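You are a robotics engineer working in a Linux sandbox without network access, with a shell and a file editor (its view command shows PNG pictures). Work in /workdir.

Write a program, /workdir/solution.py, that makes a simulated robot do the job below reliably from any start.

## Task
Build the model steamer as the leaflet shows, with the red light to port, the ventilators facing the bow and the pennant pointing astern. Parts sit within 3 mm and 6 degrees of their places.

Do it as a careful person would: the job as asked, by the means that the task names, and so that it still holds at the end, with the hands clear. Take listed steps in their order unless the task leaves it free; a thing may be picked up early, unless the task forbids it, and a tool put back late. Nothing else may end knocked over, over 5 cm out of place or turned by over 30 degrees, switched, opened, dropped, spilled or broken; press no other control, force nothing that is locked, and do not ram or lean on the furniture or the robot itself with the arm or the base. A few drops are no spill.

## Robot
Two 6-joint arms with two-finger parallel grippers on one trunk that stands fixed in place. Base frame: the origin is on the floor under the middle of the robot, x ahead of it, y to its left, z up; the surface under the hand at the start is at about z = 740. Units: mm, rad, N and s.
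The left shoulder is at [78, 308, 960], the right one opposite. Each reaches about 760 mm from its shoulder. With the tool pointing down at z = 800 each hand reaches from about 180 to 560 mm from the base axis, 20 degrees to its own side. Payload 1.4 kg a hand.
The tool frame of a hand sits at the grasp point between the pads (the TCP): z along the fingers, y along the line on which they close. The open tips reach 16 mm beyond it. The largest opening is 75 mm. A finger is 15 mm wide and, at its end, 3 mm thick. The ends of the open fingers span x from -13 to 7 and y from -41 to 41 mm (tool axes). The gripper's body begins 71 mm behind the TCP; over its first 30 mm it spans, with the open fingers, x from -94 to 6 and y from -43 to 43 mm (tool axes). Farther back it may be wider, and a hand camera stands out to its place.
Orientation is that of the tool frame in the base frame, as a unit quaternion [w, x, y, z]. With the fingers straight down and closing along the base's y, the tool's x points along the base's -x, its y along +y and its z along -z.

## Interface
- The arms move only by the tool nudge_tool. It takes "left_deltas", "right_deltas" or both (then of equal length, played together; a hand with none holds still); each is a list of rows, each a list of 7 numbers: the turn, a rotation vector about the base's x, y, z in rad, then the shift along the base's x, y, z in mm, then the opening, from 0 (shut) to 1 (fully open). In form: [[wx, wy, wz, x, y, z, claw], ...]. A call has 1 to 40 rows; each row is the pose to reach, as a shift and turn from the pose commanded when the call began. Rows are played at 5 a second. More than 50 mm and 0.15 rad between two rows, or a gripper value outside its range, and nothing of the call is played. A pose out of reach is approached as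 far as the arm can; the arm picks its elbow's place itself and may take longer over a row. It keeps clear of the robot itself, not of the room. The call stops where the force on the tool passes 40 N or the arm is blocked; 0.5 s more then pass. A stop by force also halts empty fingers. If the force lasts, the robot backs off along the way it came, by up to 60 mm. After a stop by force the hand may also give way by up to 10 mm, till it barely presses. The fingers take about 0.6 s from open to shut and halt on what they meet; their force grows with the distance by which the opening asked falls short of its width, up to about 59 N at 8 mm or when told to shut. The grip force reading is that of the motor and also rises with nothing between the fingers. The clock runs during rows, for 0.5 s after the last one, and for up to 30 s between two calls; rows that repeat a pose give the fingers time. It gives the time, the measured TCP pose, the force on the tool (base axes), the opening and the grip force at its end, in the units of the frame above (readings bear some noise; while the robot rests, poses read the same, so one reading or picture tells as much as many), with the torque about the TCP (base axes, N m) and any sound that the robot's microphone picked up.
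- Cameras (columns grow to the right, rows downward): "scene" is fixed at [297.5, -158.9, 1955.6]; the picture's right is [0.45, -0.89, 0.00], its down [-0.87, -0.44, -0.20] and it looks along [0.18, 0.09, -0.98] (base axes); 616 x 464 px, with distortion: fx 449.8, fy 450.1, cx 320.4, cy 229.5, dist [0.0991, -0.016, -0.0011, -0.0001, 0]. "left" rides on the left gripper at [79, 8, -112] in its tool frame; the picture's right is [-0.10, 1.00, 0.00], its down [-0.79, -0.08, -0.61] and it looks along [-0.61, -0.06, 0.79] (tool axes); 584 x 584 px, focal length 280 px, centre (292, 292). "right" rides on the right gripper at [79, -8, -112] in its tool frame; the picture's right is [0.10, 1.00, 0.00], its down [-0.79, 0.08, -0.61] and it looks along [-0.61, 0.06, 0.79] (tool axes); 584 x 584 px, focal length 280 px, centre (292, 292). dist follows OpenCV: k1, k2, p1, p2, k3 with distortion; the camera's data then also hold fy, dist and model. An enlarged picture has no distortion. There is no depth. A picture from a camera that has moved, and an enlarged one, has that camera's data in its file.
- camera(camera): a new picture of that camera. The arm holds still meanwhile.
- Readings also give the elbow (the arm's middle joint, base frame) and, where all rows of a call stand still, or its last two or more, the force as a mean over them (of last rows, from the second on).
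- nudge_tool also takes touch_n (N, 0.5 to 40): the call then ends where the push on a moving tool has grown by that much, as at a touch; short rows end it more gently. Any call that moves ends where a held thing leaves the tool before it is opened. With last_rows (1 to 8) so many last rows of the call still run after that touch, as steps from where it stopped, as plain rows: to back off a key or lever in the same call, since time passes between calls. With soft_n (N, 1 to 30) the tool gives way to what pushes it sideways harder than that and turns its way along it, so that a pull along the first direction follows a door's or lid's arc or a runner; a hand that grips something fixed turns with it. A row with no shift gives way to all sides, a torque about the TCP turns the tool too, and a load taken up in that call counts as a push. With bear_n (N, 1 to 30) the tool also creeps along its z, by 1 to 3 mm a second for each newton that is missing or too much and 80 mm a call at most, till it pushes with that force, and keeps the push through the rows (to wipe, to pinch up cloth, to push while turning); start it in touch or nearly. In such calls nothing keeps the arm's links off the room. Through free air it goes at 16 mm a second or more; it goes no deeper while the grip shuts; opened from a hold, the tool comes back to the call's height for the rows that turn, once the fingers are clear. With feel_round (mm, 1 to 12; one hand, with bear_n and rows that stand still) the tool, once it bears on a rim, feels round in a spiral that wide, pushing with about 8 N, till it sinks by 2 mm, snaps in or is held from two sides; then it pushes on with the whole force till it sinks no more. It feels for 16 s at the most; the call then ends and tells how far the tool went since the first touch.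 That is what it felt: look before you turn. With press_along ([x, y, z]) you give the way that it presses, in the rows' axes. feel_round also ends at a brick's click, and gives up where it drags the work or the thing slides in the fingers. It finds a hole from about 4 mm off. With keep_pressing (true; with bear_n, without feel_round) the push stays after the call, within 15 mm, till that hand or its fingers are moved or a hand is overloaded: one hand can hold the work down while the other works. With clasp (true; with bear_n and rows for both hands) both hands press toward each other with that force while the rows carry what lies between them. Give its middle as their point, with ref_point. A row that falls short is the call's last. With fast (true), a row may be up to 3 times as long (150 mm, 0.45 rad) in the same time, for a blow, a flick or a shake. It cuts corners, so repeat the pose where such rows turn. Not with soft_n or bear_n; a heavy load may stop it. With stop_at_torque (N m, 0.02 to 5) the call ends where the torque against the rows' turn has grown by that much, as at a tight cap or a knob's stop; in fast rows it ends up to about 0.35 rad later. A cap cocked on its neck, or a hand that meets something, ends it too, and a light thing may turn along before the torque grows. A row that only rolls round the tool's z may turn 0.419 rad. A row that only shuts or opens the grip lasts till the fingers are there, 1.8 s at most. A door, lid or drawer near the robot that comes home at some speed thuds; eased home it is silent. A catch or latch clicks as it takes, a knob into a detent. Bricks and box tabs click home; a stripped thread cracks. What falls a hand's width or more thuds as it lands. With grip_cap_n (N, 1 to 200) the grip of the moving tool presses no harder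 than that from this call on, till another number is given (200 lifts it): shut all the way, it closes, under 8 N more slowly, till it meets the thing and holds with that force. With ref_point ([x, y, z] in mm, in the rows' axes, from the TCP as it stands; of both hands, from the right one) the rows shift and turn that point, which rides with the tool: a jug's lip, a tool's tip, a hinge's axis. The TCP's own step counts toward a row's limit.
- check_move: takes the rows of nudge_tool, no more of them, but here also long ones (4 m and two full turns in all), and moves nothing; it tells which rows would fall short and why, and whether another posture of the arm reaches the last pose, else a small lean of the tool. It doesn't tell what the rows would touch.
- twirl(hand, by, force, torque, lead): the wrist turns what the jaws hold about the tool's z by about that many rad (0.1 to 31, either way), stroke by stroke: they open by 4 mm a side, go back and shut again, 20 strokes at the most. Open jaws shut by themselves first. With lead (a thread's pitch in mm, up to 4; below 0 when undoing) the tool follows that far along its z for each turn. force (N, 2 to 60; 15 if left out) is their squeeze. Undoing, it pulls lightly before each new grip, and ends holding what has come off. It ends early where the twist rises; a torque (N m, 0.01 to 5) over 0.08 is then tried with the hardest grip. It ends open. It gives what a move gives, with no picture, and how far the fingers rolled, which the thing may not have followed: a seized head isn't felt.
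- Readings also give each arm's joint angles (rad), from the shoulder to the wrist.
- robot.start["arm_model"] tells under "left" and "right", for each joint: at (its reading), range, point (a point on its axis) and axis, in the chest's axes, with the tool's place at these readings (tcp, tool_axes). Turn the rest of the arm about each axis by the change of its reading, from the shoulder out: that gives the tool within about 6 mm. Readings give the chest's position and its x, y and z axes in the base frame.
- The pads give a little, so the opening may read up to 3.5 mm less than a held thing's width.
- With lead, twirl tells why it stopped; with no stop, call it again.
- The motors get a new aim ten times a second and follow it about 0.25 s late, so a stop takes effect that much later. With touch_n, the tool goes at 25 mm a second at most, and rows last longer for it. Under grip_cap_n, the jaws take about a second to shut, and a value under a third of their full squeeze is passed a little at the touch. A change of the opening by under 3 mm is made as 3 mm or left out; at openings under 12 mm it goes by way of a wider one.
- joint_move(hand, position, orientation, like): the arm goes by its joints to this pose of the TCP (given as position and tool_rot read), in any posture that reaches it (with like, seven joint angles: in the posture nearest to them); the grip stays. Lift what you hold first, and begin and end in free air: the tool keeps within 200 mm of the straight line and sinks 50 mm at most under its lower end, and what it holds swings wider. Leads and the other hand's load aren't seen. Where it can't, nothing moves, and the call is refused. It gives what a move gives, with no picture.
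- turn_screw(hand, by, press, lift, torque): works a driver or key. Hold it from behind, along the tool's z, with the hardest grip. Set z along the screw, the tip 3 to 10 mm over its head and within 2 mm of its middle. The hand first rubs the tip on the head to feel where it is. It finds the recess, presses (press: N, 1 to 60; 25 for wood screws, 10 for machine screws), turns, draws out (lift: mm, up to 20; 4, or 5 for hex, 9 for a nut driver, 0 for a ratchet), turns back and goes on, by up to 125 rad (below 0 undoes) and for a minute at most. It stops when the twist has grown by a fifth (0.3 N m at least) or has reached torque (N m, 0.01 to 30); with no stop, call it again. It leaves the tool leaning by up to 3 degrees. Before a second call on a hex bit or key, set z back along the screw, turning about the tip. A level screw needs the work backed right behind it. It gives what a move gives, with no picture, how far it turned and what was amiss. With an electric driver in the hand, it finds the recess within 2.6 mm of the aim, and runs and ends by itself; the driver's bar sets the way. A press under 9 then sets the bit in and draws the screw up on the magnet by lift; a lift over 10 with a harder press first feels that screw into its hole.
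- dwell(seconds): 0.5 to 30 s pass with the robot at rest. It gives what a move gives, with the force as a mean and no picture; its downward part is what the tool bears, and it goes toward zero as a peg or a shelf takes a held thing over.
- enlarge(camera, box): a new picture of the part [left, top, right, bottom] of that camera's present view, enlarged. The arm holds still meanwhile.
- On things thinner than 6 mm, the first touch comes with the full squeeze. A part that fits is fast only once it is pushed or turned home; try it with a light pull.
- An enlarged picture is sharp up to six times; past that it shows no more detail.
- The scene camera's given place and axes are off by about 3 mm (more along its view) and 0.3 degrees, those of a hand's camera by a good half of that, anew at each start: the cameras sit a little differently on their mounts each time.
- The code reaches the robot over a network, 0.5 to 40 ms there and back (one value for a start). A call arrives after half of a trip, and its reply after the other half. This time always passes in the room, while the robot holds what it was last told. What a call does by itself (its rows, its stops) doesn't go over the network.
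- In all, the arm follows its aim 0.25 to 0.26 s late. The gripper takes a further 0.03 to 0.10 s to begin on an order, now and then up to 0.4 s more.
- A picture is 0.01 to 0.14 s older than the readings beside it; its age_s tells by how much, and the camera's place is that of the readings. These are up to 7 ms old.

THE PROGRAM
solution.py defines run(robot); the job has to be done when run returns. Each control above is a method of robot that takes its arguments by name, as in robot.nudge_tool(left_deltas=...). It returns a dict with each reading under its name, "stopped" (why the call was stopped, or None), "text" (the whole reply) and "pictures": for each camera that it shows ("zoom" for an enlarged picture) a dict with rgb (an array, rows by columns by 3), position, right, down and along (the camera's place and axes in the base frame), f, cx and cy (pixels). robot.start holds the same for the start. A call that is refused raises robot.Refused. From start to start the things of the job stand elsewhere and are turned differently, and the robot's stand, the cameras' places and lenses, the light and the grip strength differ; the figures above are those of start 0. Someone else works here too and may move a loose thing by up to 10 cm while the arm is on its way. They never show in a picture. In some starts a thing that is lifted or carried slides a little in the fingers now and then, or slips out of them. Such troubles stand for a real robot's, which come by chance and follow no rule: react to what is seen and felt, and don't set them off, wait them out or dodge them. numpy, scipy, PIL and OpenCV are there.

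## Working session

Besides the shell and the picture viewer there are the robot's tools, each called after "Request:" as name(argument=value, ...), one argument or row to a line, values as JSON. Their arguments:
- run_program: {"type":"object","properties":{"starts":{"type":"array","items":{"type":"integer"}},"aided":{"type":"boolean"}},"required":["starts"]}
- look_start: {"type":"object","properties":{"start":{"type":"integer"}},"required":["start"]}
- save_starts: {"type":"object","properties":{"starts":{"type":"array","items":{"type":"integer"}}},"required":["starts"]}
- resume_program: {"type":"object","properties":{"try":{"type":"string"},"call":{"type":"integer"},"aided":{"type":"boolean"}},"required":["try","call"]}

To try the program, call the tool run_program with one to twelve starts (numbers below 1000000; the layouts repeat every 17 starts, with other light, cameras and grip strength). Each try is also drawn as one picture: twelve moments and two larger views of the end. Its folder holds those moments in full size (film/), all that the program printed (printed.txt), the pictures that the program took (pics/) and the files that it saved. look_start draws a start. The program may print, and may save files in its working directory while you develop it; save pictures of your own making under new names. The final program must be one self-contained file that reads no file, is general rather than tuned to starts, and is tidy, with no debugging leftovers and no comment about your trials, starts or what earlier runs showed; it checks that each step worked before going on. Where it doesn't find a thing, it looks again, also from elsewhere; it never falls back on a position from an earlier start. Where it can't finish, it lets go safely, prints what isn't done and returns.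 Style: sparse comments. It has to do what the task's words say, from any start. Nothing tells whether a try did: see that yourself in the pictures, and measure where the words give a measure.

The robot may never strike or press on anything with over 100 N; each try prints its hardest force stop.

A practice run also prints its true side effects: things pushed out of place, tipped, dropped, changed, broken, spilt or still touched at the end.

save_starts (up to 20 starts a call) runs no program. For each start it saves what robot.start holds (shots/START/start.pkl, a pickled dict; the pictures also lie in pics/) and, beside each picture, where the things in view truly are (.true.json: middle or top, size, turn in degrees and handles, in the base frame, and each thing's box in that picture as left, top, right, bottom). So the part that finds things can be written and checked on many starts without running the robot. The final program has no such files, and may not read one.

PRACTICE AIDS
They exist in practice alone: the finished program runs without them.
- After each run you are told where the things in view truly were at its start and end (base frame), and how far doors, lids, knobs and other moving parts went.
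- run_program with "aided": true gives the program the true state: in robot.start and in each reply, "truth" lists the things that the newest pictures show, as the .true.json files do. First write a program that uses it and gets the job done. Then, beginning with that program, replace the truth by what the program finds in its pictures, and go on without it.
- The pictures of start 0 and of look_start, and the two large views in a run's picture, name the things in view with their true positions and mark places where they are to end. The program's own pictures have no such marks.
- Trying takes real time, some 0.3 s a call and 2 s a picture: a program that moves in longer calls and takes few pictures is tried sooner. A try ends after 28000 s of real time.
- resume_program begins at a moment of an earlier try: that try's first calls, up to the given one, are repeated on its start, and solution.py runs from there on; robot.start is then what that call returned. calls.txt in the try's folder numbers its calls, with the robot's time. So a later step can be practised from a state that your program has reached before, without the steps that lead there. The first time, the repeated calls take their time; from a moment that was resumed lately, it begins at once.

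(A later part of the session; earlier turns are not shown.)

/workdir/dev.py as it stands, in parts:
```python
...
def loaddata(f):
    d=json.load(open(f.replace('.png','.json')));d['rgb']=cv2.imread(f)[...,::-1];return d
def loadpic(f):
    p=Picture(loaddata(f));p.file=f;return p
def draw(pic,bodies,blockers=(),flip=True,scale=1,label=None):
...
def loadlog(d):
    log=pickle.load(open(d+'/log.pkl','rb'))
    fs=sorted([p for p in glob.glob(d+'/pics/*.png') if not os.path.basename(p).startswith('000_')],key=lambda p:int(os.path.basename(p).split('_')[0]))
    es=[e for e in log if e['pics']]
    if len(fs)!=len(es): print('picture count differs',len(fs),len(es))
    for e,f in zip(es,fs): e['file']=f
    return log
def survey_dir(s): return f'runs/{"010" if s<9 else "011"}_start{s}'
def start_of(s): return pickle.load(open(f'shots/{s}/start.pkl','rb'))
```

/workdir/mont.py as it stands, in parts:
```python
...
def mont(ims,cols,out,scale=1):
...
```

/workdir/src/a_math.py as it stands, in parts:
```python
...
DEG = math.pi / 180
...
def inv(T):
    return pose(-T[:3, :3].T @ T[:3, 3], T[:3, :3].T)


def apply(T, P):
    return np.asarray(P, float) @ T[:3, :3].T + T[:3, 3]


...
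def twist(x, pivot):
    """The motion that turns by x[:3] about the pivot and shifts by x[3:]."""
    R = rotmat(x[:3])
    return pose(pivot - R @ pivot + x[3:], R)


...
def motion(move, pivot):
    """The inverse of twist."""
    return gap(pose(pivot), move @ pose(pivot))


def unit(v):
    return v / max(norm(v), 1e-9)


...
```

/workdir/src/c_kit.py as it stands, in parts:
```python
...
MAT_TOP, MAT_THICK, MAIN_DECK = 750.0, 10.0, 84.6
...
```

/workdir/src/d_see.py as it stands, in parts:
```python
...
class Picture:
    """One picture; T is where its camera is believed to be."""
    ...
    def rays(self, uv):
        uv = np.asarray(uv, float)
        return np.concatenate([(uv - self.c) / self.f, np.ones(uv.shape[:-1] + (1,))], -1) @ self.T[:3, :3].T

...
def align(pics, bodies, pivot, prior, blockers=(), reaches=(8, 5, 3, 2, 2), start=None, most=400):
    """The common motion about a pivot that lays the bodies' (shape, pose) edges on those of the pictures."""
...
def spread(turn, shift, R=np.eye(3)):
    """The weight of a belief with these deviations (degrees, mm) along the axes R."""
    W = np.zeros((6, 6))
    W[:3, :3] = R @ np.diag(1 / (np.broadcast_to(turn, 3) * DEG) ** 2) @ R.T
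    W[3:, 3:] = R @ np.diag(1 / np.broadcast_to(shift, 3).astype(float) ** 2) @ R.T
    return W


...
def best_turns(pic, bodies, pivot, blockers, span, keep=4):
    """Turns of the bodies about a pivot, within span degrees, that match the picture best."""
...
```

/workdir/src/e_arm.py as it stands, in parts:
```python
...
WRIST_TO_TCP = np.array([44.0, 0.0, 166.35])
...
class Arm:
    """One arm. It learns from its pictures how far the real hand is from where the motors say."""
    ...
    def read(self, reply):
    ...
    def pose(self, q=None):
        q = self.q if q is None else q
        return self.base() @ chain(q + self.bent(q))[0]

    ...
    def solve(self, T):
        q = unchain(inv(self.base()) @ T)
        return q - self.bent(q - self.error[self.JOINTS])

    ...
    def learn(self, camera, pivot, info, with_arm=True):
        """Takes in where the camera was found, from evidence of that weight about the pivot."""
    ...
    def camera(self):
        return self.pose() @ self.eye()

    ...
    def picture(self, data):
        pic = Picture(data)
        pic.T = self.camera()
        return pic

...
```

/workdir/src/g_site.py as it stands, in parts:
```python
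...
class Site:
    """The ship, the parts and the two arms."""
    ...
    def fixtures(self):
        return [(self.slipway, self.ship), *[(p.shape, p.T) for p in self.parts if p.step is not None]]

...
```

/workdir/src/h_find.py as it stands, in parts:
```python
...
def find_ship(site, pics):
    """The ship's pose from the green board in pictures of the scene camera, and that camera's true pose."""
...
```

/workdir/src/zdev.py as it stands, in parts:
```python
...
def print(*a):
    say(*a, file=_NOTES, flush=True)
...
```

```bash
cd /workdir && cat src/f_hand.py src/g_site.py src/h_find.py src/zdev.py x1.py dev.py fake.py build.py
```

```text
# ---------------------------------------------------------------- the hand, free space and grasps


def thinned(points, cell):
    return points[np.unique(np.floor(points / cell), axis=0, return_index=True)[1]]


class Hand:
    """The gripper's shape in tool axes."""

    def __init__(self):
        tip = [(x, y, 16) for x in (6.7, -5.2) for y in (0, 2.9)]
        knee = [(x, y, -2.6) for x in (7.1, -22) for y in (0, 4.8)]
        root = [(x, y, z) for x, z, thick in ((8, -57, 24), (-60, -57, 24), (-60, -31, 16)) for y in (0, thick)]
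        solids = [np.array(tip + knee), np.array(knee + root), box(-92, -58, 0, 24, -60, -41)]
        self.fingers = [Shape([(s * (1, side, 1), 'dark') for s in solids], 1.2) for side in (1, -1)]
        palm = [(box(-94, 6, -43, 43, -101, -57), 'dark'), (rod(31, -200, -101, -44, 0, 12), 'dark')]
        self.palm = Shape(palm, 2.5)
        self.body = Shape([*palm, (box(70, 102, -24, 24, -138, -106), 'dark'), (box(-14, 72, -12, 12, -132, -116), 'dark')], 2.5)
        finger = np.vstack([self.fingers[0].points, self.fingers[0].edge, self.fingers[0].skin])
        low = finger[:, 2] > -8
        self.tip = thinned(finger[low], 3.0)
        self.finger = np.vstack([self.tip, thinned(finger[~low], 8.0)])
        self.rest = thinned(np.vstack([self.body.points, self.body.edge, self.body.skin]), 14.0)

    def points(self, width):
        finger = self.finger + (0, width / 2, 0)
        return np.vstack([finger, finger * (1, -1, 1), self.rest])

    def corners(self, width):
        finger = self.fingers[0].points + (0, width / 2, 0)
        return np.vstack([finger, finger * (1, -1, 1), self.body.points])

    def bodies(self, T, width, margin=0.0):
        fingers = [(f, T @ pose((0, s * width / 2, 0)), margin) for f, s in zip(self.fingers, (1, -1))]
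        return [*fingers, (self.palm, T, margin)]

    @staticmethod
    def pad_depth(x, z):
        """How far inside the outline of a finger a point lies."""
        return np.minimum(np.minimum(6.9 - x, 16 - z), np.minimum(0.74 * (x + 5.2) - 0.67 * (z - 16),
                                                                  0.61 * (x + 22) - 0.79 * (z + 2.6)))


class Room:
    """The heights of all that stands on the table, also swollen by several margins."""

    CELL, CORNER, SIZE = 1.5, np.array([60.0, -800.0]), (720, 1066)
    SWELL = (1, 2, 3, 5, 8, 13)

    def __init__(self, bodies):
        heights = np.full(self.SIZE, MAT_TOP - MAT_THICK, np.float32)
        for shape, T in bodies:
            for points, planes in zip(shape.solids, shape.planes):
                self.add(heights, apply(T, points), planes @ inv(T))
        self.heights, self.levels = heights, []
        for more in np.diff((0, *self.SWELL)):
            y, x = np.mgrid[-more:more + 1, -more:more + 1]
            heights = cv2.dilate(heights, (np.hypot(x, y) < more + 0.5).astype(np.uint8))
            self.levels.append(heights.ravel())

    def add(self, heights, points, planes):
        low = np.clip((points[:, :2].min(0) - self.CORNER) / self.CELL - 1, 0, self.SIZE).astype(int)
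        high = np.clip((points[:, :2].max(0) - self.CORNER) / self.CELL + 2, 0, self.SIZE).astype(int)
        x, y = (self.CORNER[k] + self.CELL * np.arange(low[k], high[k]) for k in (0, 1))
        top, bottom = np.full((len(x), len(y)), points[:, 2].max()), -np.inf
        for a, b, c, d in planes:
            z = (0.4 * math.hypot(a, b) - d - a * x[:, None] - b * y) / (c if abs(c) > 1e-4 else 1e-4)
            top, bottom = (np.minimum(top, z), bottom) if c > -1e-4 else (top, np.maximum(bottom, z))
        patch = heights[low[0]:high[0], low[1]:high[1]]
        patch[:] = np.maximum(patch, np.where(top >= bottom, top, 0))

    def cells(self, P):
        i = np.clip((P[..., 0] - self.CORNER[0]) / self.CELL + 0.5, 0, self.SIZE[0] - 1).astype(np.int32)
        j = np.clip((P[..., 1] - self.CORNER[1]) / self.CELL + 0.5, 0, self.SIZE[1] - 1).astype(np.int32)
        return i * self.SIZE[1] + j

    def clearance(self, Ts, points, steep=1.0):
        """The free margin around points carried at each pose, up to 19.5 mm; room beneath counts steep times."""
        out = np.empty(len(Ts))
        points = points.astype(np.float32)
        for first in range(0, len(Ts), 200):
            T = Ts[first:first + 200].astype(np.float32)
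            P = points @ T[:, :3, :3].transpose(0, 2, 1) + T[:, None, :3, 3]
            cells = self.cells(P)
            out[first:first + 200] = np.max([np.minimum(n * self.CELL, steep * (P[..., 2] - level[cells]).min(1))
                                             for n, level in zip(self.SWELL, self.levels)], 0)
        return out


class Grasps:
    """All the sound ways to pinch a kind of part: tool pose in the part's axes, width and a cost for flimsiness."""

    SEATS = np.array([(0.5, 0, 12), (0, 0, 8.5), (-1.5, 0, 4), (-4, 0, -2)])

    def __init__(self, kind, hand):
        shape = kind.shape
        surface = np.vstack([shape.edge, shape.skin])
        surface = thinned(surface, max(0.8, shape.radius / 45))
        found = []
        for turn, lean, pitch in itertools.product(kind.pinch_turns, kind.leans, range(-104, 105, 8)):
            R = rz(turn * DEG) @ rx(lean * DEG) @ ry(math.pi - pitch * DEG)
            turned = surface @ R
            for anchor, seat in itertools.product(kind.pinch_at, self.SEATS):
                origin = anchor @ R - seat
                grasp = self.judge(turned - origin, kind.mass_centre @ R - origin, hand)
                if grasp and grasp[1] < kind.widest:
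                    middle, width, cost = grasp
                    found.append((pose(R @ (origin + (0, middle, 0)), R), width, cost + abs(lean) / 20))
        self.T, self.width, self.cost = (np.array(column) for column in zip(*found))

    @staticmethod
    def judge(P, mass_centre, hand):
        depth = hand.pad_depth(P[:, 0], P[:, 2])
        inner, near = P[depth > 1.0], P[depth > -2.5]
        if len(inner) < 10:
            return None
        low, high = inner[:, 1].min(), inner[:, 1].max()
        middle, width = (low + high) / 2, high - low
        if near[:, 1].min() < low - 1.2 or near[:, 1].max() > high + 1.2:
            return None
        behind = P[P[:, 2] < -36] - (0, middle, 0)
        if len(behind) and hand.body.distance(behind[::3], 6.0).min() < 6:
            return None
        one, other = inner[inner[:, 1] < low + 0.5][:, ::2], inner[inner[:, 1] > high - 0.5][:, ::2]
        apart = np.maximum(np.maximum(one.min(0) - other.max(0), other.min(0) - one.max(0)), 0)
        skew = norm(apart) / width
        if skew > 0.3:
            return None
        patch = norm(one.std(0)) + norm(other.std(0))
        contact = (one.mean(0) + other.mean(0)) / 2
        overhang = norm(contact - mass_centre[::2])
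        margin = hand.pad_depth(*contact)
        return middle, width, 6 * skew + (3 + overhang / 8) / (1 + patch) + 2 * max(0, 1 - margin / 5) + max(0, width - 60) / 6


# ---------------------------------------------------------------- what stands on the table, and moving among it


class Trouble(Exception):
    """A step went wrong; the job looks again and goes on from what it sees."""


class Part:
    def __init__(self, name, kind, T):
        self.name, self.kind, self.shape, self.T = name, kind, kind.shape, T
        self.step = None

    def middle(self):
        return apply(self.T, self.shape.centre)


class Site:
    """The ship, the parts and the two arms."""

    def __init__(self, robot):
        self.robot, self.hand, self.kinds = robot, Hand(), make_kinds()
        self.slipway, self.belly, self.easel = Shape(slipway(), 1.2), Shape(belly(), 8), Shape(easel(), 20)
        self.unknown = Shape([(box(-600, 600, -300, 300, 0, 85), 'dark'), (box(200, 380, -270, -210, 0, 160), 'dark')], 50)
        self.arms = [Arm(robot, 'left'), Arm(robot, 'right')]
        self.ship, self.parts, self.surveyed = None, [], False

    def fixtures(self):
        return [(self.slipway, self.ship), *[(p.shape, p.T) for p in self.parts if p.step is not None]]

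    def lying(self, but=None):
        held = [arm.held for arm in self.arms]
        return [p for p in self.parts if p is not but and p not in held]

    def room(self, but=None):
        if self.ship is None:
            return Room([])
        fast = [self.slipway, self.easel] + [self.unknown] * (not self.surveyed)
        return Room([*[(shape, self.ship) for shape in fast], *[(p.shape, p.T) for p in self.lying(but)]])

    def blockers(self, arm, but=(), fixtures=True):
        """All that may hide something from a camera."""
        bodies = [(p.shape, p.T, 0.5) for p in self.lying() if p not in but and (fixtures or p.step is None)]
        bodies += [(self.belly, self.ship, 0.0)] + [(self.slipway, self.ship, -0.3)] * fixtures
        if arm:
            bodies += self.hand.bodies(arm.pose(), arm.width, 1.5)
            if arm.held and arm.held not in but:
                bodies.append((arm.held.shape, arm.pose() @ arm.grip, 1.0))
        return bodies

    def carried(self, arm, width):
        points = self.hand.points(width)
        if arm.held:
            points = np.vstack([points, apply(arm.grip, thinned(arm.held.shape.edge, 6.0))])
        return points

    def travel(self, arm, goal, room, opening=None):
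        """Moves an arm to joint angles by the shortest of several ways that keeps clear of everything."""
        if not arm.in_step:
            arm.jump(np.clip(arm.q, LOWEST, HIGHEST))
        points = self.carried(arm, arm.width if opening is None else max(opening, arm.width))
        start, best = arm.q, None
        raises = np.array([(0, 0), (7, 0), (14, 0), (24, 0), (36, 0), (24, 20), (40, 25), (55, 25)]) * DEG
        ups = [np.array([0, -back, fold, 0, 0, 0]) for back, fold in raises]
        ways = [[start, *np.clip([start + a, goal + b], LOWEST, HIGHEST), goal] for a in ups for b in ups]
        ends = room.clearance(np.array([arm.pose(start), arm.pose(goal)]), points)
        for way in sorted(ways, key=lambda way: norm(np.diff(way, axis=0), axis=1).sum()):
            Ts = np.array([arm.pose(q) for q in [start, *arm.rows(way, 12.0)]])
            gone = np.r_[0, np.cumsum(norm(np.diff(Ts[:, :3, 3], axis=0), axis=1))]
            wanted = np.minimum(19, np.minimum(ends[0] - 1.6 + 0.2 * gone, ends[1] - 1.6 + 0.2 * (gone[-1] - gone)))
            lack = (wanted - room.clearance(Ts, points)).max()
            if best is None or lack < best[0] - 0.5:
                best = lack, way
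            if lack <= 0:
                break
        if best[0] > 10:
            raise Trouble('no free way')
        if not arm.follow(best[1][1:], opening=opening):
            raise Trouble('the move was stopped')

    def park(self, arm, room=None):
        q = unchain(inv(arm.foot) @ tool((180, 560 * arm.side, 1040), 62 * DEG * arm.side, 15 * DEG))
        if np.abs(arm.q - q).max() > 5 * DEG:
            self.travel(arm, q, room or self.room())

    def viewpoint(self, arm, target, distance, room, tilt=15, turn=0):
        """Joint angles that show the target from about that far, with the tool tilted and turned about so."""
        radial = math.atan2(*(target - arm.foot[:3, 3])[1::-1])
        sight = unit(np.array([-0.2, 0, 1]))
        options = np.array(list(itertools.product((0.7, 0.85, 1, 1.2, 1.4), range(-30, 61, 10), range(-80, 81, 20))))
        Ts = np.array([tool(target, radial + b * DEG, a * DEG) @ pose(-arm.mount[:3, 3] - sight * distance * k)
                       for k, a, b in options])
        qs = arm.solve(Ts)
        cost = 6 * np.abs(options[:, 0] - 1) + np.abs(options[:, 1] - tilt) / 15 + np.abs(options[:, 2] - turn) / 30
        good = np.flatnonzero((leeway(qs) > 3) & (np.hypot(*(Ts[:, :2, 3] - arm.foot[:2, 3]).T) > 150) & (Ts[:, 0, 3] > 190))
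        good = good[room.clearance(Ts[good], self.carried(arm, OPEN)) > 19]
        if not len(good):
            raise Trouble('no place to look from')
        return qs[good[cost[good].argmin()]]


# ---------------------------------------------------------------- finding the ship and the parts


def level(T, z):
    return pose((*T[:2, 3], z), rz(yaw_of(T)))


def find_ship(site, pics):
    """The ship's pose from the green board in pictures of the scene camera, and that camera's true pose."""
    x, y = np.mgrid[100:1100:3.0, -800:800:3.0]
    green = np.zeros(x.shape, np.uint8)
    for pic in pics:
        uv = pic.project(np.dstack([x, y, np.full_like(x, MAT_TOP)]))[0]
        r, g, b = (pic.sample(uv) * pic.inside(uv)[..., None]).transpose(2, 0, 1)
        green |= cv2.morphologyEx(((g > 1.17 * r + 2) & (g > 1.03 * b)).astype(np.uint8), cv2.MORPH_OPEN, np.ones((4, 4)))
    size = (round((MAT[1] - MAT[0]) / 3), round((MAT[3] - MAT[2]) / 3))
    guesses = []
    for angle in range(0, 180, 2):
        turn = cv2.getRotationMatrix2D((x.shape[1] / 2, x.shape[0] / 2), angle, 1) + [[0, 0, 50], [0, 0, 150]]
        turned = cv2.warpAffine(green.astype(np.float32), turn, (x.shape[1] + 100, x.shape[0] + 300))
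        score = sum(cv2.boxFilter(turned, -1, (size[0] + k, size[1] + k), normalize=False) for k in (-6, -3, 0))
        _, most, _, at = cv2.minMaxLoc(score)
        column, row = cv2.invertAffineTransform(turn) @ (*at, 1)
        guesses.append((most, pose((100 + 3 * row, -800 + 3 * column, MAT_TOP), rz((90 - angle) * DEG))))
    middle = max(guesses, key=lambda guess: guess[0])[1]
    fits = []
    for turn, shift in itertools.product((0, math.pi), (0, -15, 15)):
        T = middle @ pose(R=rz(turn)) @ pose((shift, -(MAT[2] + MAT[3]) / 2, 0))
        fit = align(pics, [(site.slipway, T)], T[:3, 3], spread((0.3, 0.3, 3), (15, 15, 5)), [(site.belly, T, 0.0)])
        fits.append((fit.support, fit.move @ T))
    support, seen = max(fits, key=lambda fit: fit[0])
    ship = level(seen, MAT_TOP)
    return ship, ship @ inv(seen) @ pics[0].T, support
import pickle, time, traceback
np.set_printoptions(suppress=True, precision=2, linewidth=200)
LOG = []
say = print
_NOTES = open('notes.txt', 'w')
def print(*a):
    say(*a, file=_NOTES, flush=True)
class Logged:
    def __init__(s, robot):
        s._r = robot; s.start = robot.start; s.truth = {}; s.t = 0; s.n = 0; s.npic = 0
        s.see(robot.start)
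    def see(s, r):
        if 'truth' in r: s.truth = r['truth']
        s.t = r.get('t', s.t)
    def __getattr__(s, name):
        def call(**kw):
            r = getattr(s._r, name)(**kw)
            s.see(r); s.n += 1
            if r.get('pictures'): s.npic += 1
            LOG.append(dict(call=name, kw=kw, n=s.n, pics=list(r.get('pictures') or {}), r={k: v for k, v in r.items() if k not in ('pictures', 'text')}))
            if r.get('stopped'): print('   STOP', s.n, name, r['stopped'])
            return r
        return call
def mark(tag, **kw):
    LOG.append(dict(call='mark', tag=tag, pics=[], **kw))
def dev_run(robot, main):
    robot = Logged(robot); t0 = time.process_time()
    try:
        main(robot)
    except Exception:
        say(traceback.format_exc()[-700:]); print(traceback.format_exc())
    say('calls', robot.n, 'pics', robot.npic, 't', robot.t, 'cpu', round(time.process_time() - t0))
    pickle.dump(LOG, open('log.pkl', 'wb'))
def main(robot):
    site=Site(robot)
    for arm in site.arms: site.park(arm)
    fm=[t for t in robot.start['truth'] if t['name']=='foremast'][0]['centre']
    site.ship=pose((fm[0]+240,fm[1]+230,750),rz(-math.pi/2));mark('ship',T=site.ship)
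    data=robot.camera(camera='scene')['pictures']['scene'];pic=Picture(data)
    for X in (-380,-20,340):
        uv=pic.project(apply(site.ship,box(X-200,X+200,-300,180,0,30)))[0]
        c=(uv.min(0)+uv.max(0))/2;h=((uv.max(0)-uv.min(0))/pic.size).max()*pic.size/2*.85
        h=np.minimum(h,pic.size/2);c=np.clip(c,h,pic.size-h)
        robot.enlarge(camera='scene',box=[int(v) for v in (*(c-h),*(c+h))])
    room=site.room()
    for arm in site.arms:
        s=arm.side
        for X,Y,Z,d,tilt,turn in ((-120,-110,0,400,15,0),(-390,-150,0,380,0,0),(-360,70,0,380,20,0),(-60,0,85,300,45,25*s)):
            target=apply(site.ship,(X*s,Y,Z))
            q=site.viewpoint(arm,target,d,room,tilt,turn)
            site.travel(arm,q,room,opening=75 if X!=-360 else 25)
            print(arm.hand,q/DEG,arm.pose()[:3,3],'landing',(arm.q-q)/DEG)
            mark('look',hand=arm.hand)
            arm.shoot()
            if Z==0:
                for u in (160,424): arm.enlarge(np.array([u,146.]),146)
            else: arm.enlarge(np.array([292,200.]),146)
        site.park(arm,room)
def run(robot): dev_run(robot,main)
import sys,json,pickle,glob,os,time
import numpy as np
from types import SimpleNamespace as NS
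np.set_printoptions(suppress=True,precision=2,linewidth=190)
for f in sorted(glob.glob('src/[a-j]_*.py')): exec(compile(open(f).read(),f,'exec'))
from mont import mont
def loaddata(f):
    d=json.load(open(f.replace('.png','.json')));d['rgb']=cv2.imread(f)[...,::-1];return d
def loadpic(f):
    p=Picture(loaddata(f));p.file=f;return p
def draw(pic,bodies,blockers=(),flip=True,scale=1,label=None):
    im=(255*(np.clip(pic.rgb[...,::-1],0,255)/255.)**.75).astype('u1').copy()
    if scale!=1: im=cv2.resize(im,None,fx=scale,fy=scale,interpolation=cv2.INTER_CUBIC)
    bs=[(b[0],b[1],0.0) for b in bodies]
    for k,(s,T,_) in enumerate(bs):
        _,P,uv,n,d=outline(pic,s,T,[*bs[:k],*bs[k+1:],*blockers],spacing=4/scale,most=2500)
        for u in uv: cv2.circle(im,tuple(np.round(((u+.5)*scale-.5)*16).astype(int)),12,(255,0,255),-1,cv2.LINE_AA,4)
    if flip: im=im[::-1,::-1].copy()
    if label: cv2.putText(im,label,(5,22),0,.7,(0,255,255),2)
    return im
def loadlog(d):
    log=pickle.load(open(d+'/log.pkl','rb'))
    fs=sorted([p for p in glob.glob(d+'/pics/*.png') if not os.path.basename(p).startswith('000_')],key=lambda p:int(os.path.basename(p).split('_')[0]))
    es=[e for e in log if e['pics']]
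    if len(fs)!=len(es): print('picture count differs',len(fs),len(es))
    for e,f in zip(es,fs): e['file']=f
    return log
def survey_dir(s): return f'runs/{"010" if s<9 else "011"}_start{s}'
def start_of(s): return pickle.load(open(f'shots/{s}/start.pkl','rb'))
"""kinematic stand-in for the robot, no rendering"""
import pickle,json,sys,runpy,numpy as np
from types import SimpleNamespace as NS
from scipy.spatial.transform import Rotation as Rot
N=NS(**runpy.run_path('solution.py'))
class Fake:
    def __init__(s,st):
        s.start=pickle.load(open(f'shots/{st}/start.pkl','rb'))
        s.start['truth']=json.load(open(f'shots/{st}/pics/000_scene.true.json'))['things']
        s.a={h:N.Arm(s,h) for h in('left','right')};s.t=0
    def rd(s):
        r=dict(s.start);r['pictures']={};r['t']=s.t
        for h,a in s.a.items():
            j=a.q;sd=-a.side;T=a.foot@N.chain(j)[0]
            r[h+'_joint angles']=[sd*j[0],j[1],0,j[2],j[3],sd*j[4]+np.pi/2,sd*j[5]]
            r[h+'_position']=list(T[:3,3]);q=Rot.from_matrix(T[:3,:3]).as_quat();r[h+'_tool_rot']=[q[3],*q[:3]];r[h+'_grip_width']=a.width
        return r
    def nudge_tool(s,**kw):
        for h,A in s.a.items():
            if h+'_deltas' in kw:
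                a=np.array([[0]*7]+kw[h+'_deltas']);assert len(a)<=41
                assert np.linalg.norm(np.diff(a[:,3:6],axis=0),axis=1).max()<=(150 if kw.get('fast') else 50)
                assert np.linalg.norm(np.diff(a[:,:3],axis=0),axis=1).max()<=(.45 if kw.get('fast') else .15)
                T=N.chain(A.q)[0];T[:3,3]+=a[-1,3:6];T[:3,:3]=Rot.from_rotvec(a[-1,:3]).as_matrix()@T[:3,:3];A.q=N.unchain(T);A.width=a[-1,6]*75
                s.t+=.3+.2*len(a)
        return s.rd()
    def joint_move(s,hand,position,orientation,like):
        w,x,y,z=orientation;A=s.a[hand];A.q=N.unchain(N.inv(A.foot)@N.pose(position,Rot.from_quat([x,y,z,w]).as_matrix()));return s.rd()
    def camera(s,camera): return dict(stopped=None,pictures={camera:s.start['pictures'][camera]})
    def enlarge(s,camera,box):
        w,h=(616,464) if camera=='scene' else (584,584)
        assert 0<=box[0]<box[2]<=w and 0<=box[1]<box[3]<=h,box
        return dict(stopped=None,pictures={'zoom':s.start['pictures'][camera]})
for st in sys.argv[1:]: N.run(Fake(int(st)))
import sys,glob
tail=sys.argv[1] if len(sys.argv)>1 else None
s=''.join(open(f).read() for f in sorted(glob.glob('src/[a-j]_*.py')))
if tail: s+='\n'+open('src/zdev.py').read()+'\n'+open(tail).read()
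open('solution.py','w').write(s)
print(len(s.splitlines()),'lines')
```

```bash
cd /workdir && cat mont.py && ls runs/010_start0/pics | head -80 && python3 -c "
from dev import *
log=loadlog(survey_dir(0))
for e in log:
    print(e['call'],e.get('tag'),e.get('file','')[-16:],list(e.get('r',{}).keys()) if e.get('n')==1 else '')
" | head -70
```

```text
import sys,cv2,numpy as np
def mont(ims,cols,out,scale=1):
    ims=[cv2.imread(i) if isinstance(i,str) else i for i in ims]
    if scale!=1: ims=[cv2.resize(i,None,fx=scale,fy=scale,interpolation=cv2.INTER_CUBIC if scale>1 else cv2.INTER_AREA) for i in ims]
    h=max(i.shape[0] for i in ims);w=max(i.shape[1] for i in ims)
    rows=(len(ims)+cols-1)//cols
    M=np.zeros((rows*h,cols*w,3),np.uint8)
    for k,i in enumerate(ims):
        r,c=divmod(k,cols);M[r*h:r*h+i.shape[0],c*w:c*w+i.shape[1]]=i
    cv2.imwrite(out,M)
if __name__=='__main__':
    mont(sys.argv[4:],int(sys.argv[2]),sys.argv[1],float(sys.argv[3]))
000_left.json
000_left.png
000_right.json
000_right.png
000_scene.json
000_scene.png
007_scene.json
007_scene.png
008_zoom.json
008_zoom.png
009_zoom.json
009_zoom.png
010_zoom.json
010_zoom.png
013_left.json
013_left.png
014_zoom.json
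014_zoom.png
015_zoom.json
015_zoom.png
017_left.json
017_left.png
018_zoom.json
018_zoom.png
019_zoom.json
019_zoom.png
022_left.json
022_left.png
023_zoom.json
023_zoom.png
024_zoom.json
024_zoom.png
026_left.json
026_left.png
027_zoom.json
027_zoom.png
031_right.json
031_right.png
032_zoom.json
032_zoom.png
033_zoom.json
033_zoom.png
036_right.json
036_right.png
037_zoom.json
037_zoom.png
038_zoom.json
038_zoom.png
040_right.json
040_right.png
041_zoom.json
041_zoom.png
042_zoom.json
042_zoom.png
045_right.json
045_right.png
046_zoom.json
046_zoom.png
joint_move None  ['stopped', 't', 'left_position', 'left_tool_rot', 'left_ft_force', 'left_torque', 'left_grip_width', 'left_grasp_force', 'left_joint angles', 'left_elbow', 'right_position', 'right_tool_rot', 'right_ft_force', 'right_torque', 'right_grip_width', 'right_grasp_force', 'right_joint angles', 'right_elbow', 'chest position', 'chest axes', 'truth']
nudge_tool None  
joint_move None  
nudge_tool None  
mark ship  
camera None cs/007_scene.png 
enlarge None ics/008_zoom.png 
enlarge None ics/009_zoom.png 
enlarge None ics/010_zoom.png 
nudge_tool None  
mark look  
camera None ics/013_left.png 
enlarge None ics/014_zoom.png 
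enlarge None ics/015_zoom.png 
nudge_tool None  
mark look  
camera None ics/017_left.png 
enlarge None ics/018_zoom.png 
enlarge None ics/019_zoom.png 
nudge_tool None  
mark look  
camera None ics/022_left.png 
enlarge None ics/023_zoom.png 
enlarge None ics/024_zoom.png 
nudge_tool None  
mark look  
camera None ics/026_left.png 
enlarge None ics/027_zoom.png 
nudge_tool None  
nudge_tool None  
mark look  
camera None cs/031_right.png 
enlarge None ics/032_zoom.png 
enlarge None ics/033_zoom.png 
nudge_tool None  
mark look  
camera None cs/036_right.png 
enlarge None ics/037_zoom.png 
enlarge None ics/038_zoom.png 
nudge_tool None  
mark look  
camera None cs/040_right.png 
enlarge None ics/041_zoom.png 
enlarge None ics/042_zoom.png 
nudge_tool None  
mark look  
camera None cs/045_right.png 
enlarge None ics/046_zoom.png 
nudge_tool None  
```

View /workdir/start0/pics/000_scene.png

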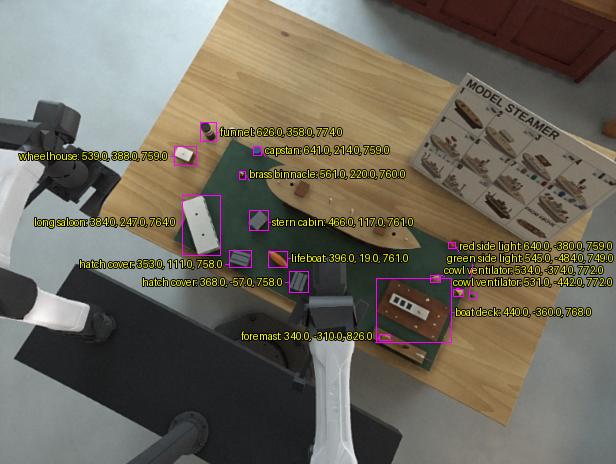

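```bash
cd /workdir && python3 -c "
from dev import *
d=survey_dir(0)+'/pics/'
f=lambda n:cv2.imread(glob.glob(d+'%03d_*.png'%n)[0])[::-1,::-1].copy()
mont([f(n) for n in (13,14,15,17,18,19,22,23,24,26,27)],4,'v/a.png',0.75)
"
```

```text
(no output)
```

View /workdir/v/a.png

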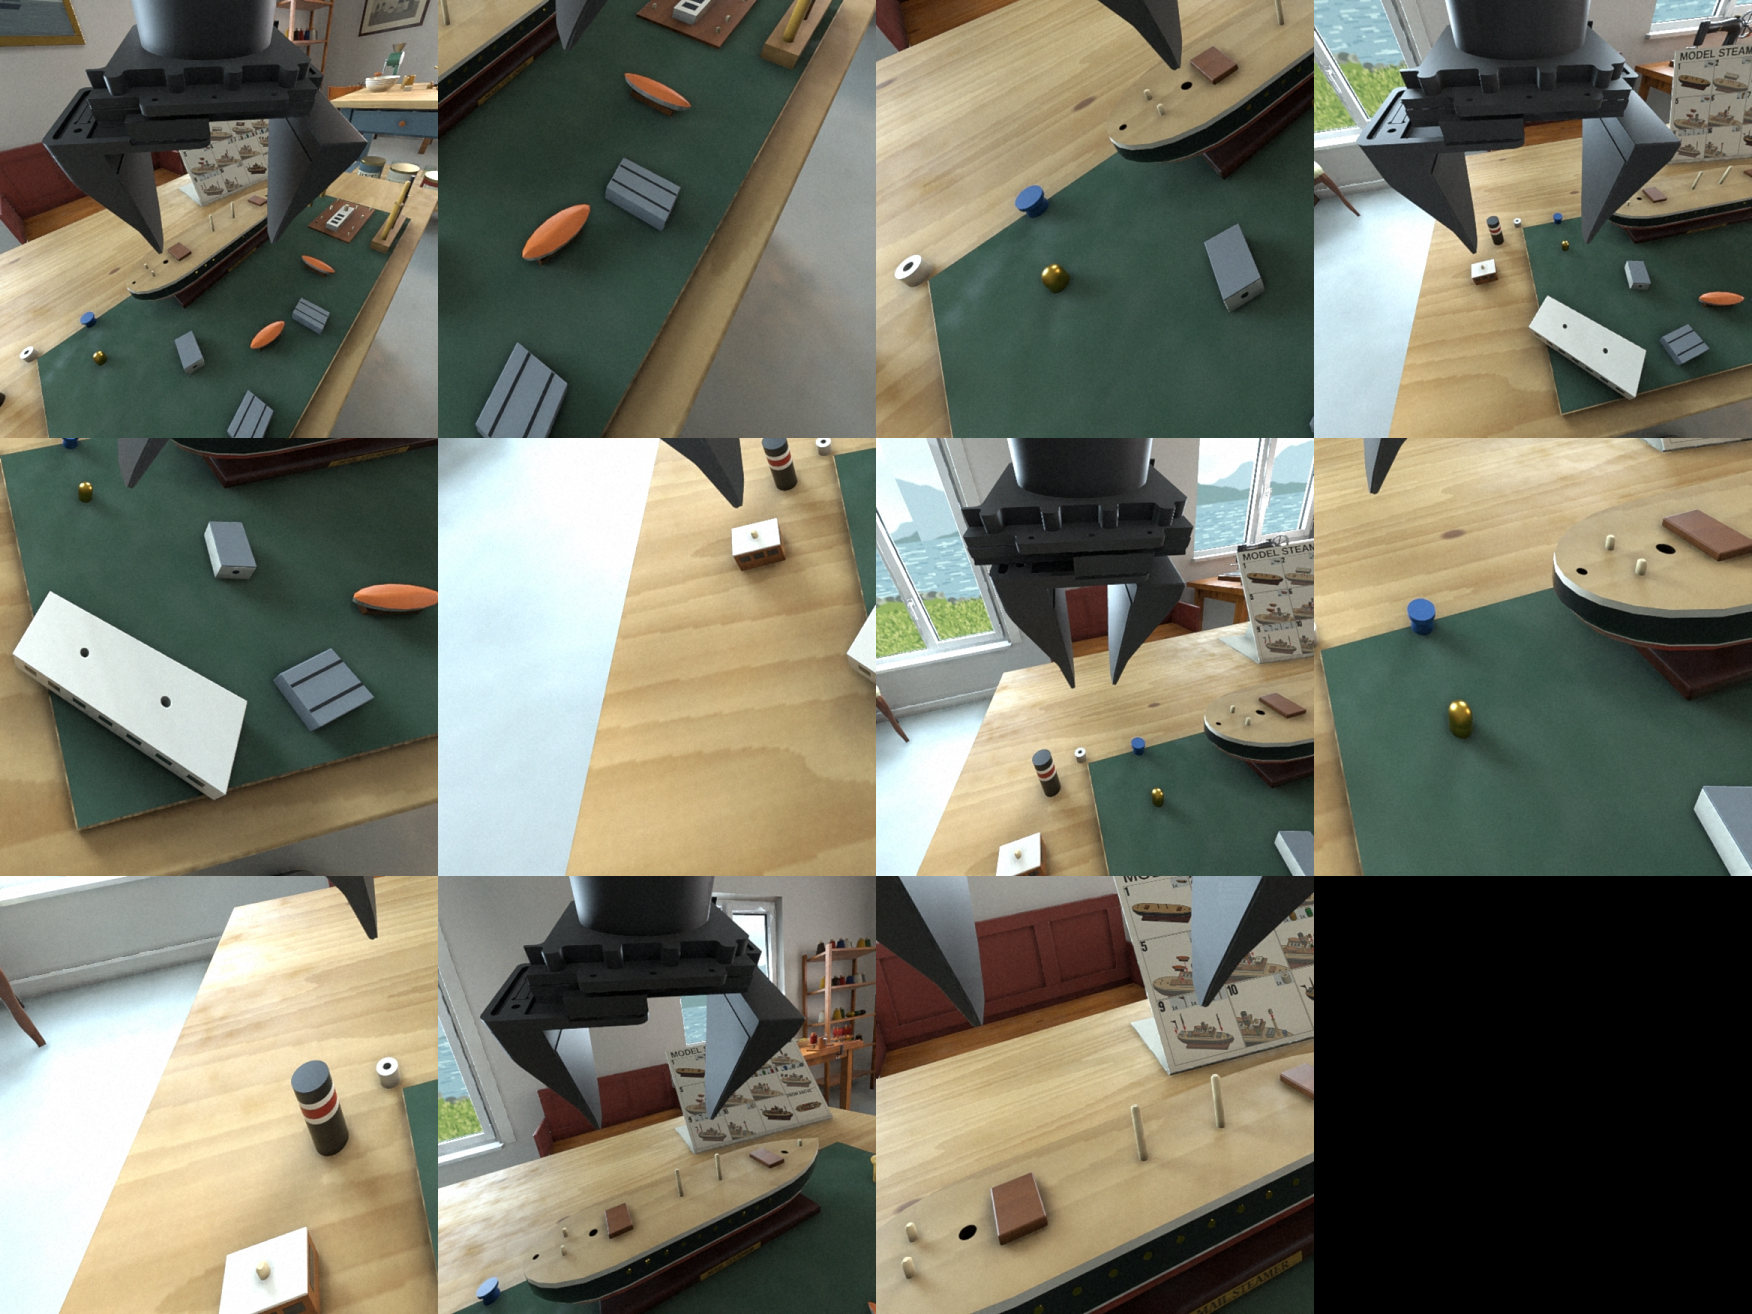

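```bash
cd /workdir && python3 -c "
from dev import *
ims=[]
for s in range(17):
    log=loadlog(survey_dir(s))
    fs=[e['file'] for e in log if 'file' in e]
    ims.append(cv2.imread(fs[19])[::-1,::-1].copy())
mont(ims,6,'v/a.png',0.55)
"
```

```text
(no output)
```

View /workdir/v/a.png

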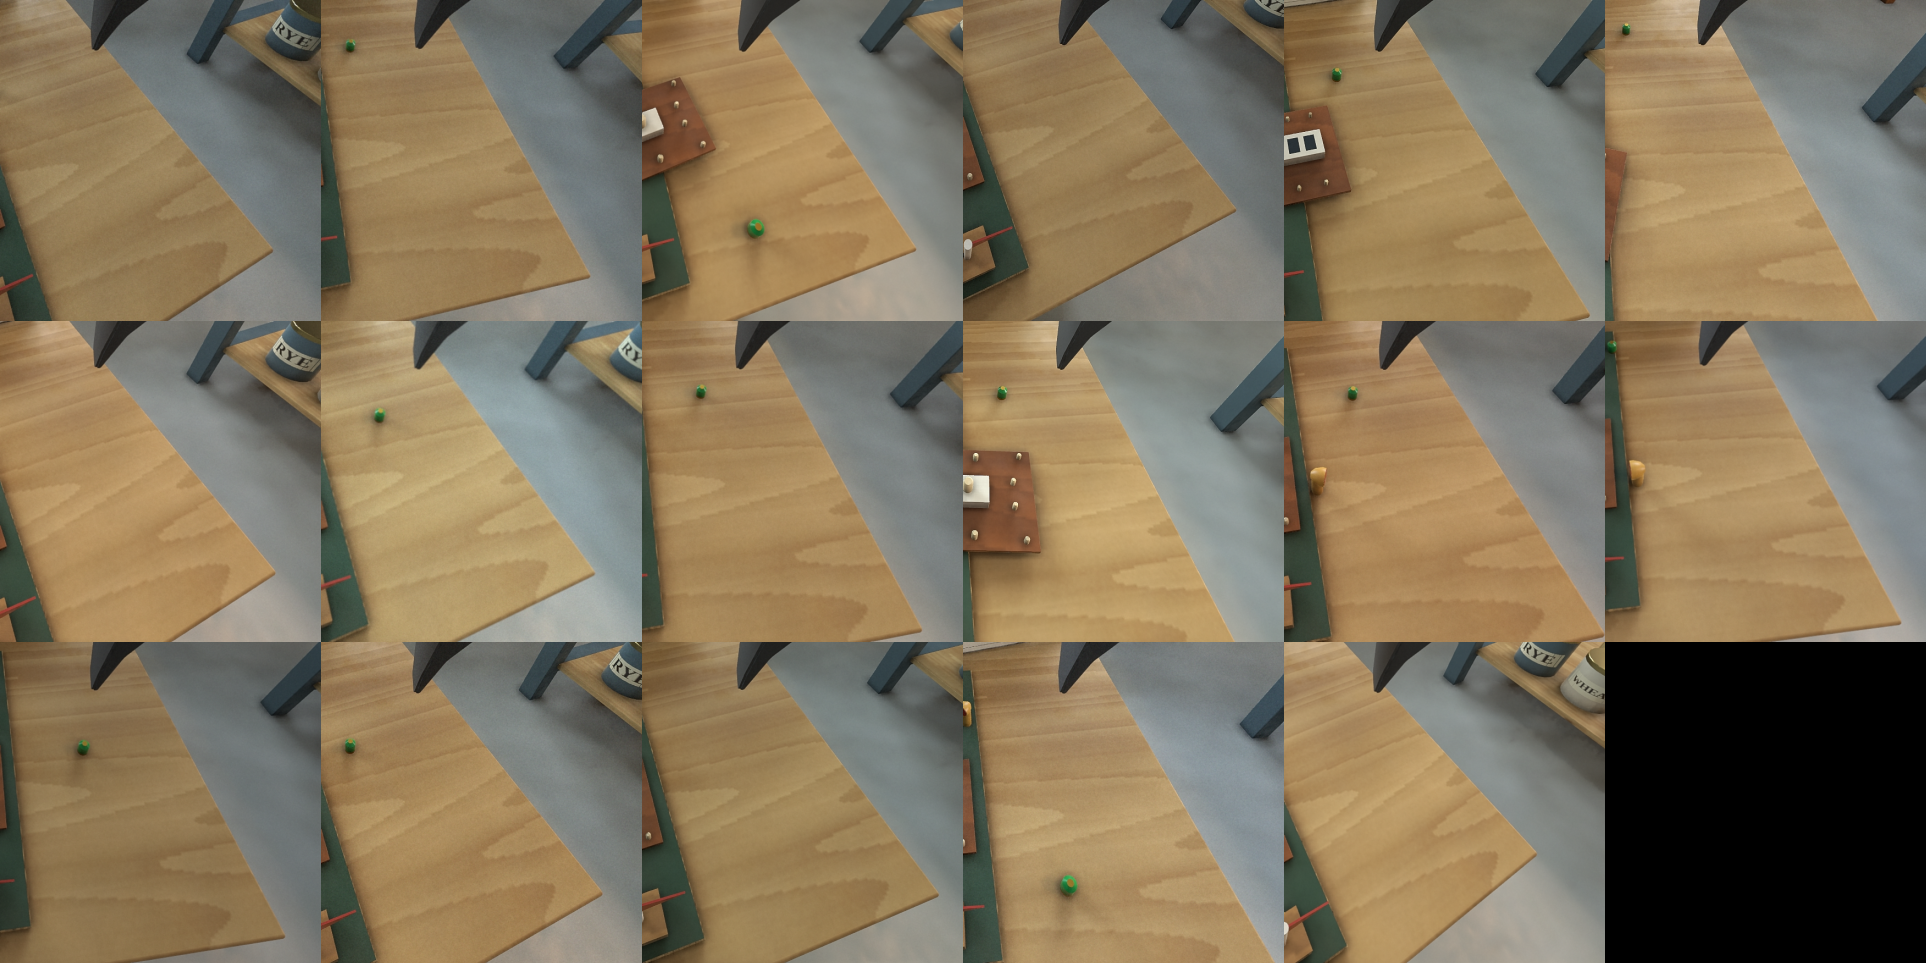

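```bash
cd /workdir && cat >> src/h_find.py <<'EOF'


def view_centre(site, pic):
    """The point of the ship or the table that the middle of a picture shows."""
    ray, eye = unit(pic.rays(pic.size * (0.5, 0.35))), pic.T[:3, 3]
    return eye + ray * np.clip((eye[2] - MAT_TOP - 40) / max(-ray[2], 0.1), 100, 500)


def sight(site, arm, pics, bodies, pivot, own, blockers, reaches=(8, 5, 3, 2, 2), start=None):
    """Fits bodies, themselves doubtful by own, to an arm's pictures."""
    return align(pics, bodies, pivot, np.linalg.inv(arm.doubt(pivot) + own), blockers, reaches, start)


def accept(arm, pics, fit, pivot, own):
    """Shares out a fitted motion between the arm's belief and the bodies; gives the bodies' share."""
    doubt, before = arm.doubt(pivot), arm.camera()
    share = doubt @ np.linalg.solve(doubt + own, motion(fit.move, pivot))
    arm.learn(inv(twist(share, pivot)) @ before, pivot, np.linalg.solve(np.eye(6) + fit.info @ own, fit.info))
    for pic in pics:
        pic.T = arm.camera()
    return arm.camera() @ inv(before) @ fit.move


def vague(turn, shift, R=np.eye(3)):
    return np.linalg.inv(spread(turn, shift, R))


def orient(site, arm, pics):
    """Tells the arm where it is from the ship in its pictures, the widest first."""
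    pivot, own = view_centre(site, pics[0]), vague(0.05, 0.15)
    bodies, blockers = site.fixtures(), site.blockers(arm, fixtures=False)
    unsure = math.sqrt(np.trace(arm.doubt(pivot)[:3, :3])) / DEG
    starts = [None]
    if unsure > 1.2:
        wrist = apply(arm.pose(), -WRIST_TO_TCP)
        starts += [motion(twist(np.r_[w, 0, 0, 0], wrist), pivot) for w in best_turns(pics[0], bodies, wrist, blockers, min(12, 2.5 * unsure))]
    fits = [sight(site, arm, pics[:1], bodies, pivot, own, blockers, (12, 8, 5, 3, 2), start) for start in starts]
    fit = max(fits, key=lambda fit: fit.support * fit.count ** 0.25)
    if len(pics) > 1:
        fit = sight(site, arm, pics, bodies, pivot, own, blockers, (4, 3, 2), motion(fit.move, pivot))
    if fit.support > 0.25 and fit.count > 30:
        accept(arm, pics, fit, pivot, own)
    return fit
EOF
cat > t26.py <<'EOF'
from dev import *
def replay(s,each):
    site=SITE; robot=NS(start=start_of(s))
    site.robot=robot;site.arms=[Arm(robot,'left'),Arm(robot,'right')];site.parts=[]
    log=loadlog(survey_dir(s))
    fs=[e['file'] for e in log if 'file' in e]
    sp=[Picture(robot.start['pictures']['scene']),loadpic(fs[0])]
    site.ship,cam,sup=find_ship(site,sp)
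    true=[e for e in log if e.get('tag')=='ship'][0]['T']
    site.true=true
    zs=[loadpic(f) for f in fs[:4]]
    for z in zs: z.T=cam
    each(site,None,zs,-1)
    i=0;k=0
    while i<len(log):
        e=log[i];i+=1
        if e['call'] in('nudge_tool','joint_move'):
            for a in site.arms: a.read(e['r'])
        if e.get('tag')=='look':
            arm=site.arms[e['hand']=='right'];pics=[]
            while 'file' in log[i]:
                pics.append(arm.picture(loaddata(log[i]['file'])));pics[-1].file=log[i]['file'];i+=1
            each(site,arm,pics,k);k+=1
SITE=Site(NS(start=start_of(0)))
if __name__=='__main__':
  for s in map(int,sys.argv[1:]):
    ims=[]
    def each(site,arm,pics,k):
        if arm is None: return
        t=time.time();pv=view_centre(site,pics[0]);c0=arm.camera();D=arm.doubt(pv)
        fit=orient(site,arm,pics)
        x=motion(arm.camera()@inv(c0),pv)
        print(s,k,'sup %.2f n %d'%(fit.support,fit.count),x[:3]/DEG,x[3:],'maha %.1f'%np.sqrt(x@np.linalg.solve(D,x)),'%.1fs'%(time.time()-t))
        ims.append(draw(pics[0],site.fixtures(),site.blockers(arm,fixtures=False)))
    replay(s,each)
    for a in SITE.arms: print(a.error[a.JOINTS]/DEG,a.error[3:6],a.error[a.MOUNT][3:])
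    mont(ims,4,'v/a.png',.8)
EOF
python3 t26.py 1 0
```

```text
1 0 sup 0.74 n 744 [-1.21 -0.83 -0.45] [-9.5  -0.28  8.86] maha 1.6 0.3s
1 1 sup 0.79 n 830 [-0.27 -0.21 -0.03] [-0.14 -2.96  1.42] maha 1.0 0.1s
1 2 sup 0.81 n 732 [-0.19 -0.19  0.03] [-1.03  0.96  0.53] maha 3.0 0.1s
1 3 sup 0.76 n 594 [-0.01 -0.1  -0.09] [ 0.52 -1.89 -0.04] maha 1.4 0.1s
1 4 sup 0.76 n 795 [-3.01  1.47  2.67] [-12.88  -8.59  -8.27] maha 1.3 0.2s
1 5 sup 0.75 n 830 [ 0.34 -0.01  0.23] [-0.6   4.95 -0.29] maha 1.3 0.1s
1 6 sup 0.68 n 801 [ 0.22 -0.27 -0.22] [ 2.48 -0.36  1.85] maha 2.3 0.1s
1 7 sup 0.75 n 613 [-0.    0.09  0.15] [ 0.6   1.01 -0.46] maha 1.4 0.1s
[ 0.37 -0.14  0.36 -0.82  1.34  0.58] [-12.33   4.65  -0.01] [ 1.32  0.47 -1.87]
[ 0.29 -0.13 -0.25  3.31  1.24 -2.87] [ 5.62  5.54 -3.95] [-0.09 -0.09  1.74]
0 0 sup 0.78 n 940 [ 4.89 -1.05 -5.3 ] [ 3.57 10.35 -3.38] maha 2.4 0.3s
0 1 sup 0.74 n 775 [-0.11  0.23 -0.18] [-0.01 -4.   -1.15] maha 1.5 0.1s
0 2 sup 0.78 n 712 [-0.04 -0.23  0.19] [1.42 2.4  1.44] maha 1.5 0.1s
0 3 sup 0.76 n 597 [-0.   -0.05 -0.03] [ 0.72 -0.6   1.27] maha 1.0 0.1s
0 4 sup 0.71 n 736 [ 1.2  -4.58 -1.36] [18.82  4.11 16.78] maha 2.0 0.3s
0 5 sup 0.77 n 820 [ 0.03 -0.17  0.02] [-1.3   0.14  1.86] maha 1.0 0.1s
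0 6 sup 0.74 n 718 [ 0.2  -0.29 -0.06] [ 0.44 -0.29  0.66] maha 2.4 0.1s
0 7 sup 0.71 n 598 [ 0.14 -0.23  0.2 ] [0.62 2.56 2.32] maha 1.5 0.1s
[-0.71 -0.08  0.06  2.17 -2.84  5.57] [11.28 -7.45 -0.45] [-0.38 -0.86  0.37]
[-0.22 -0.62  0.23 -3.78 -0.06  1.13] [-14.59  -0.6    0.55] [ 0.59 -1.42 -1.23]
```

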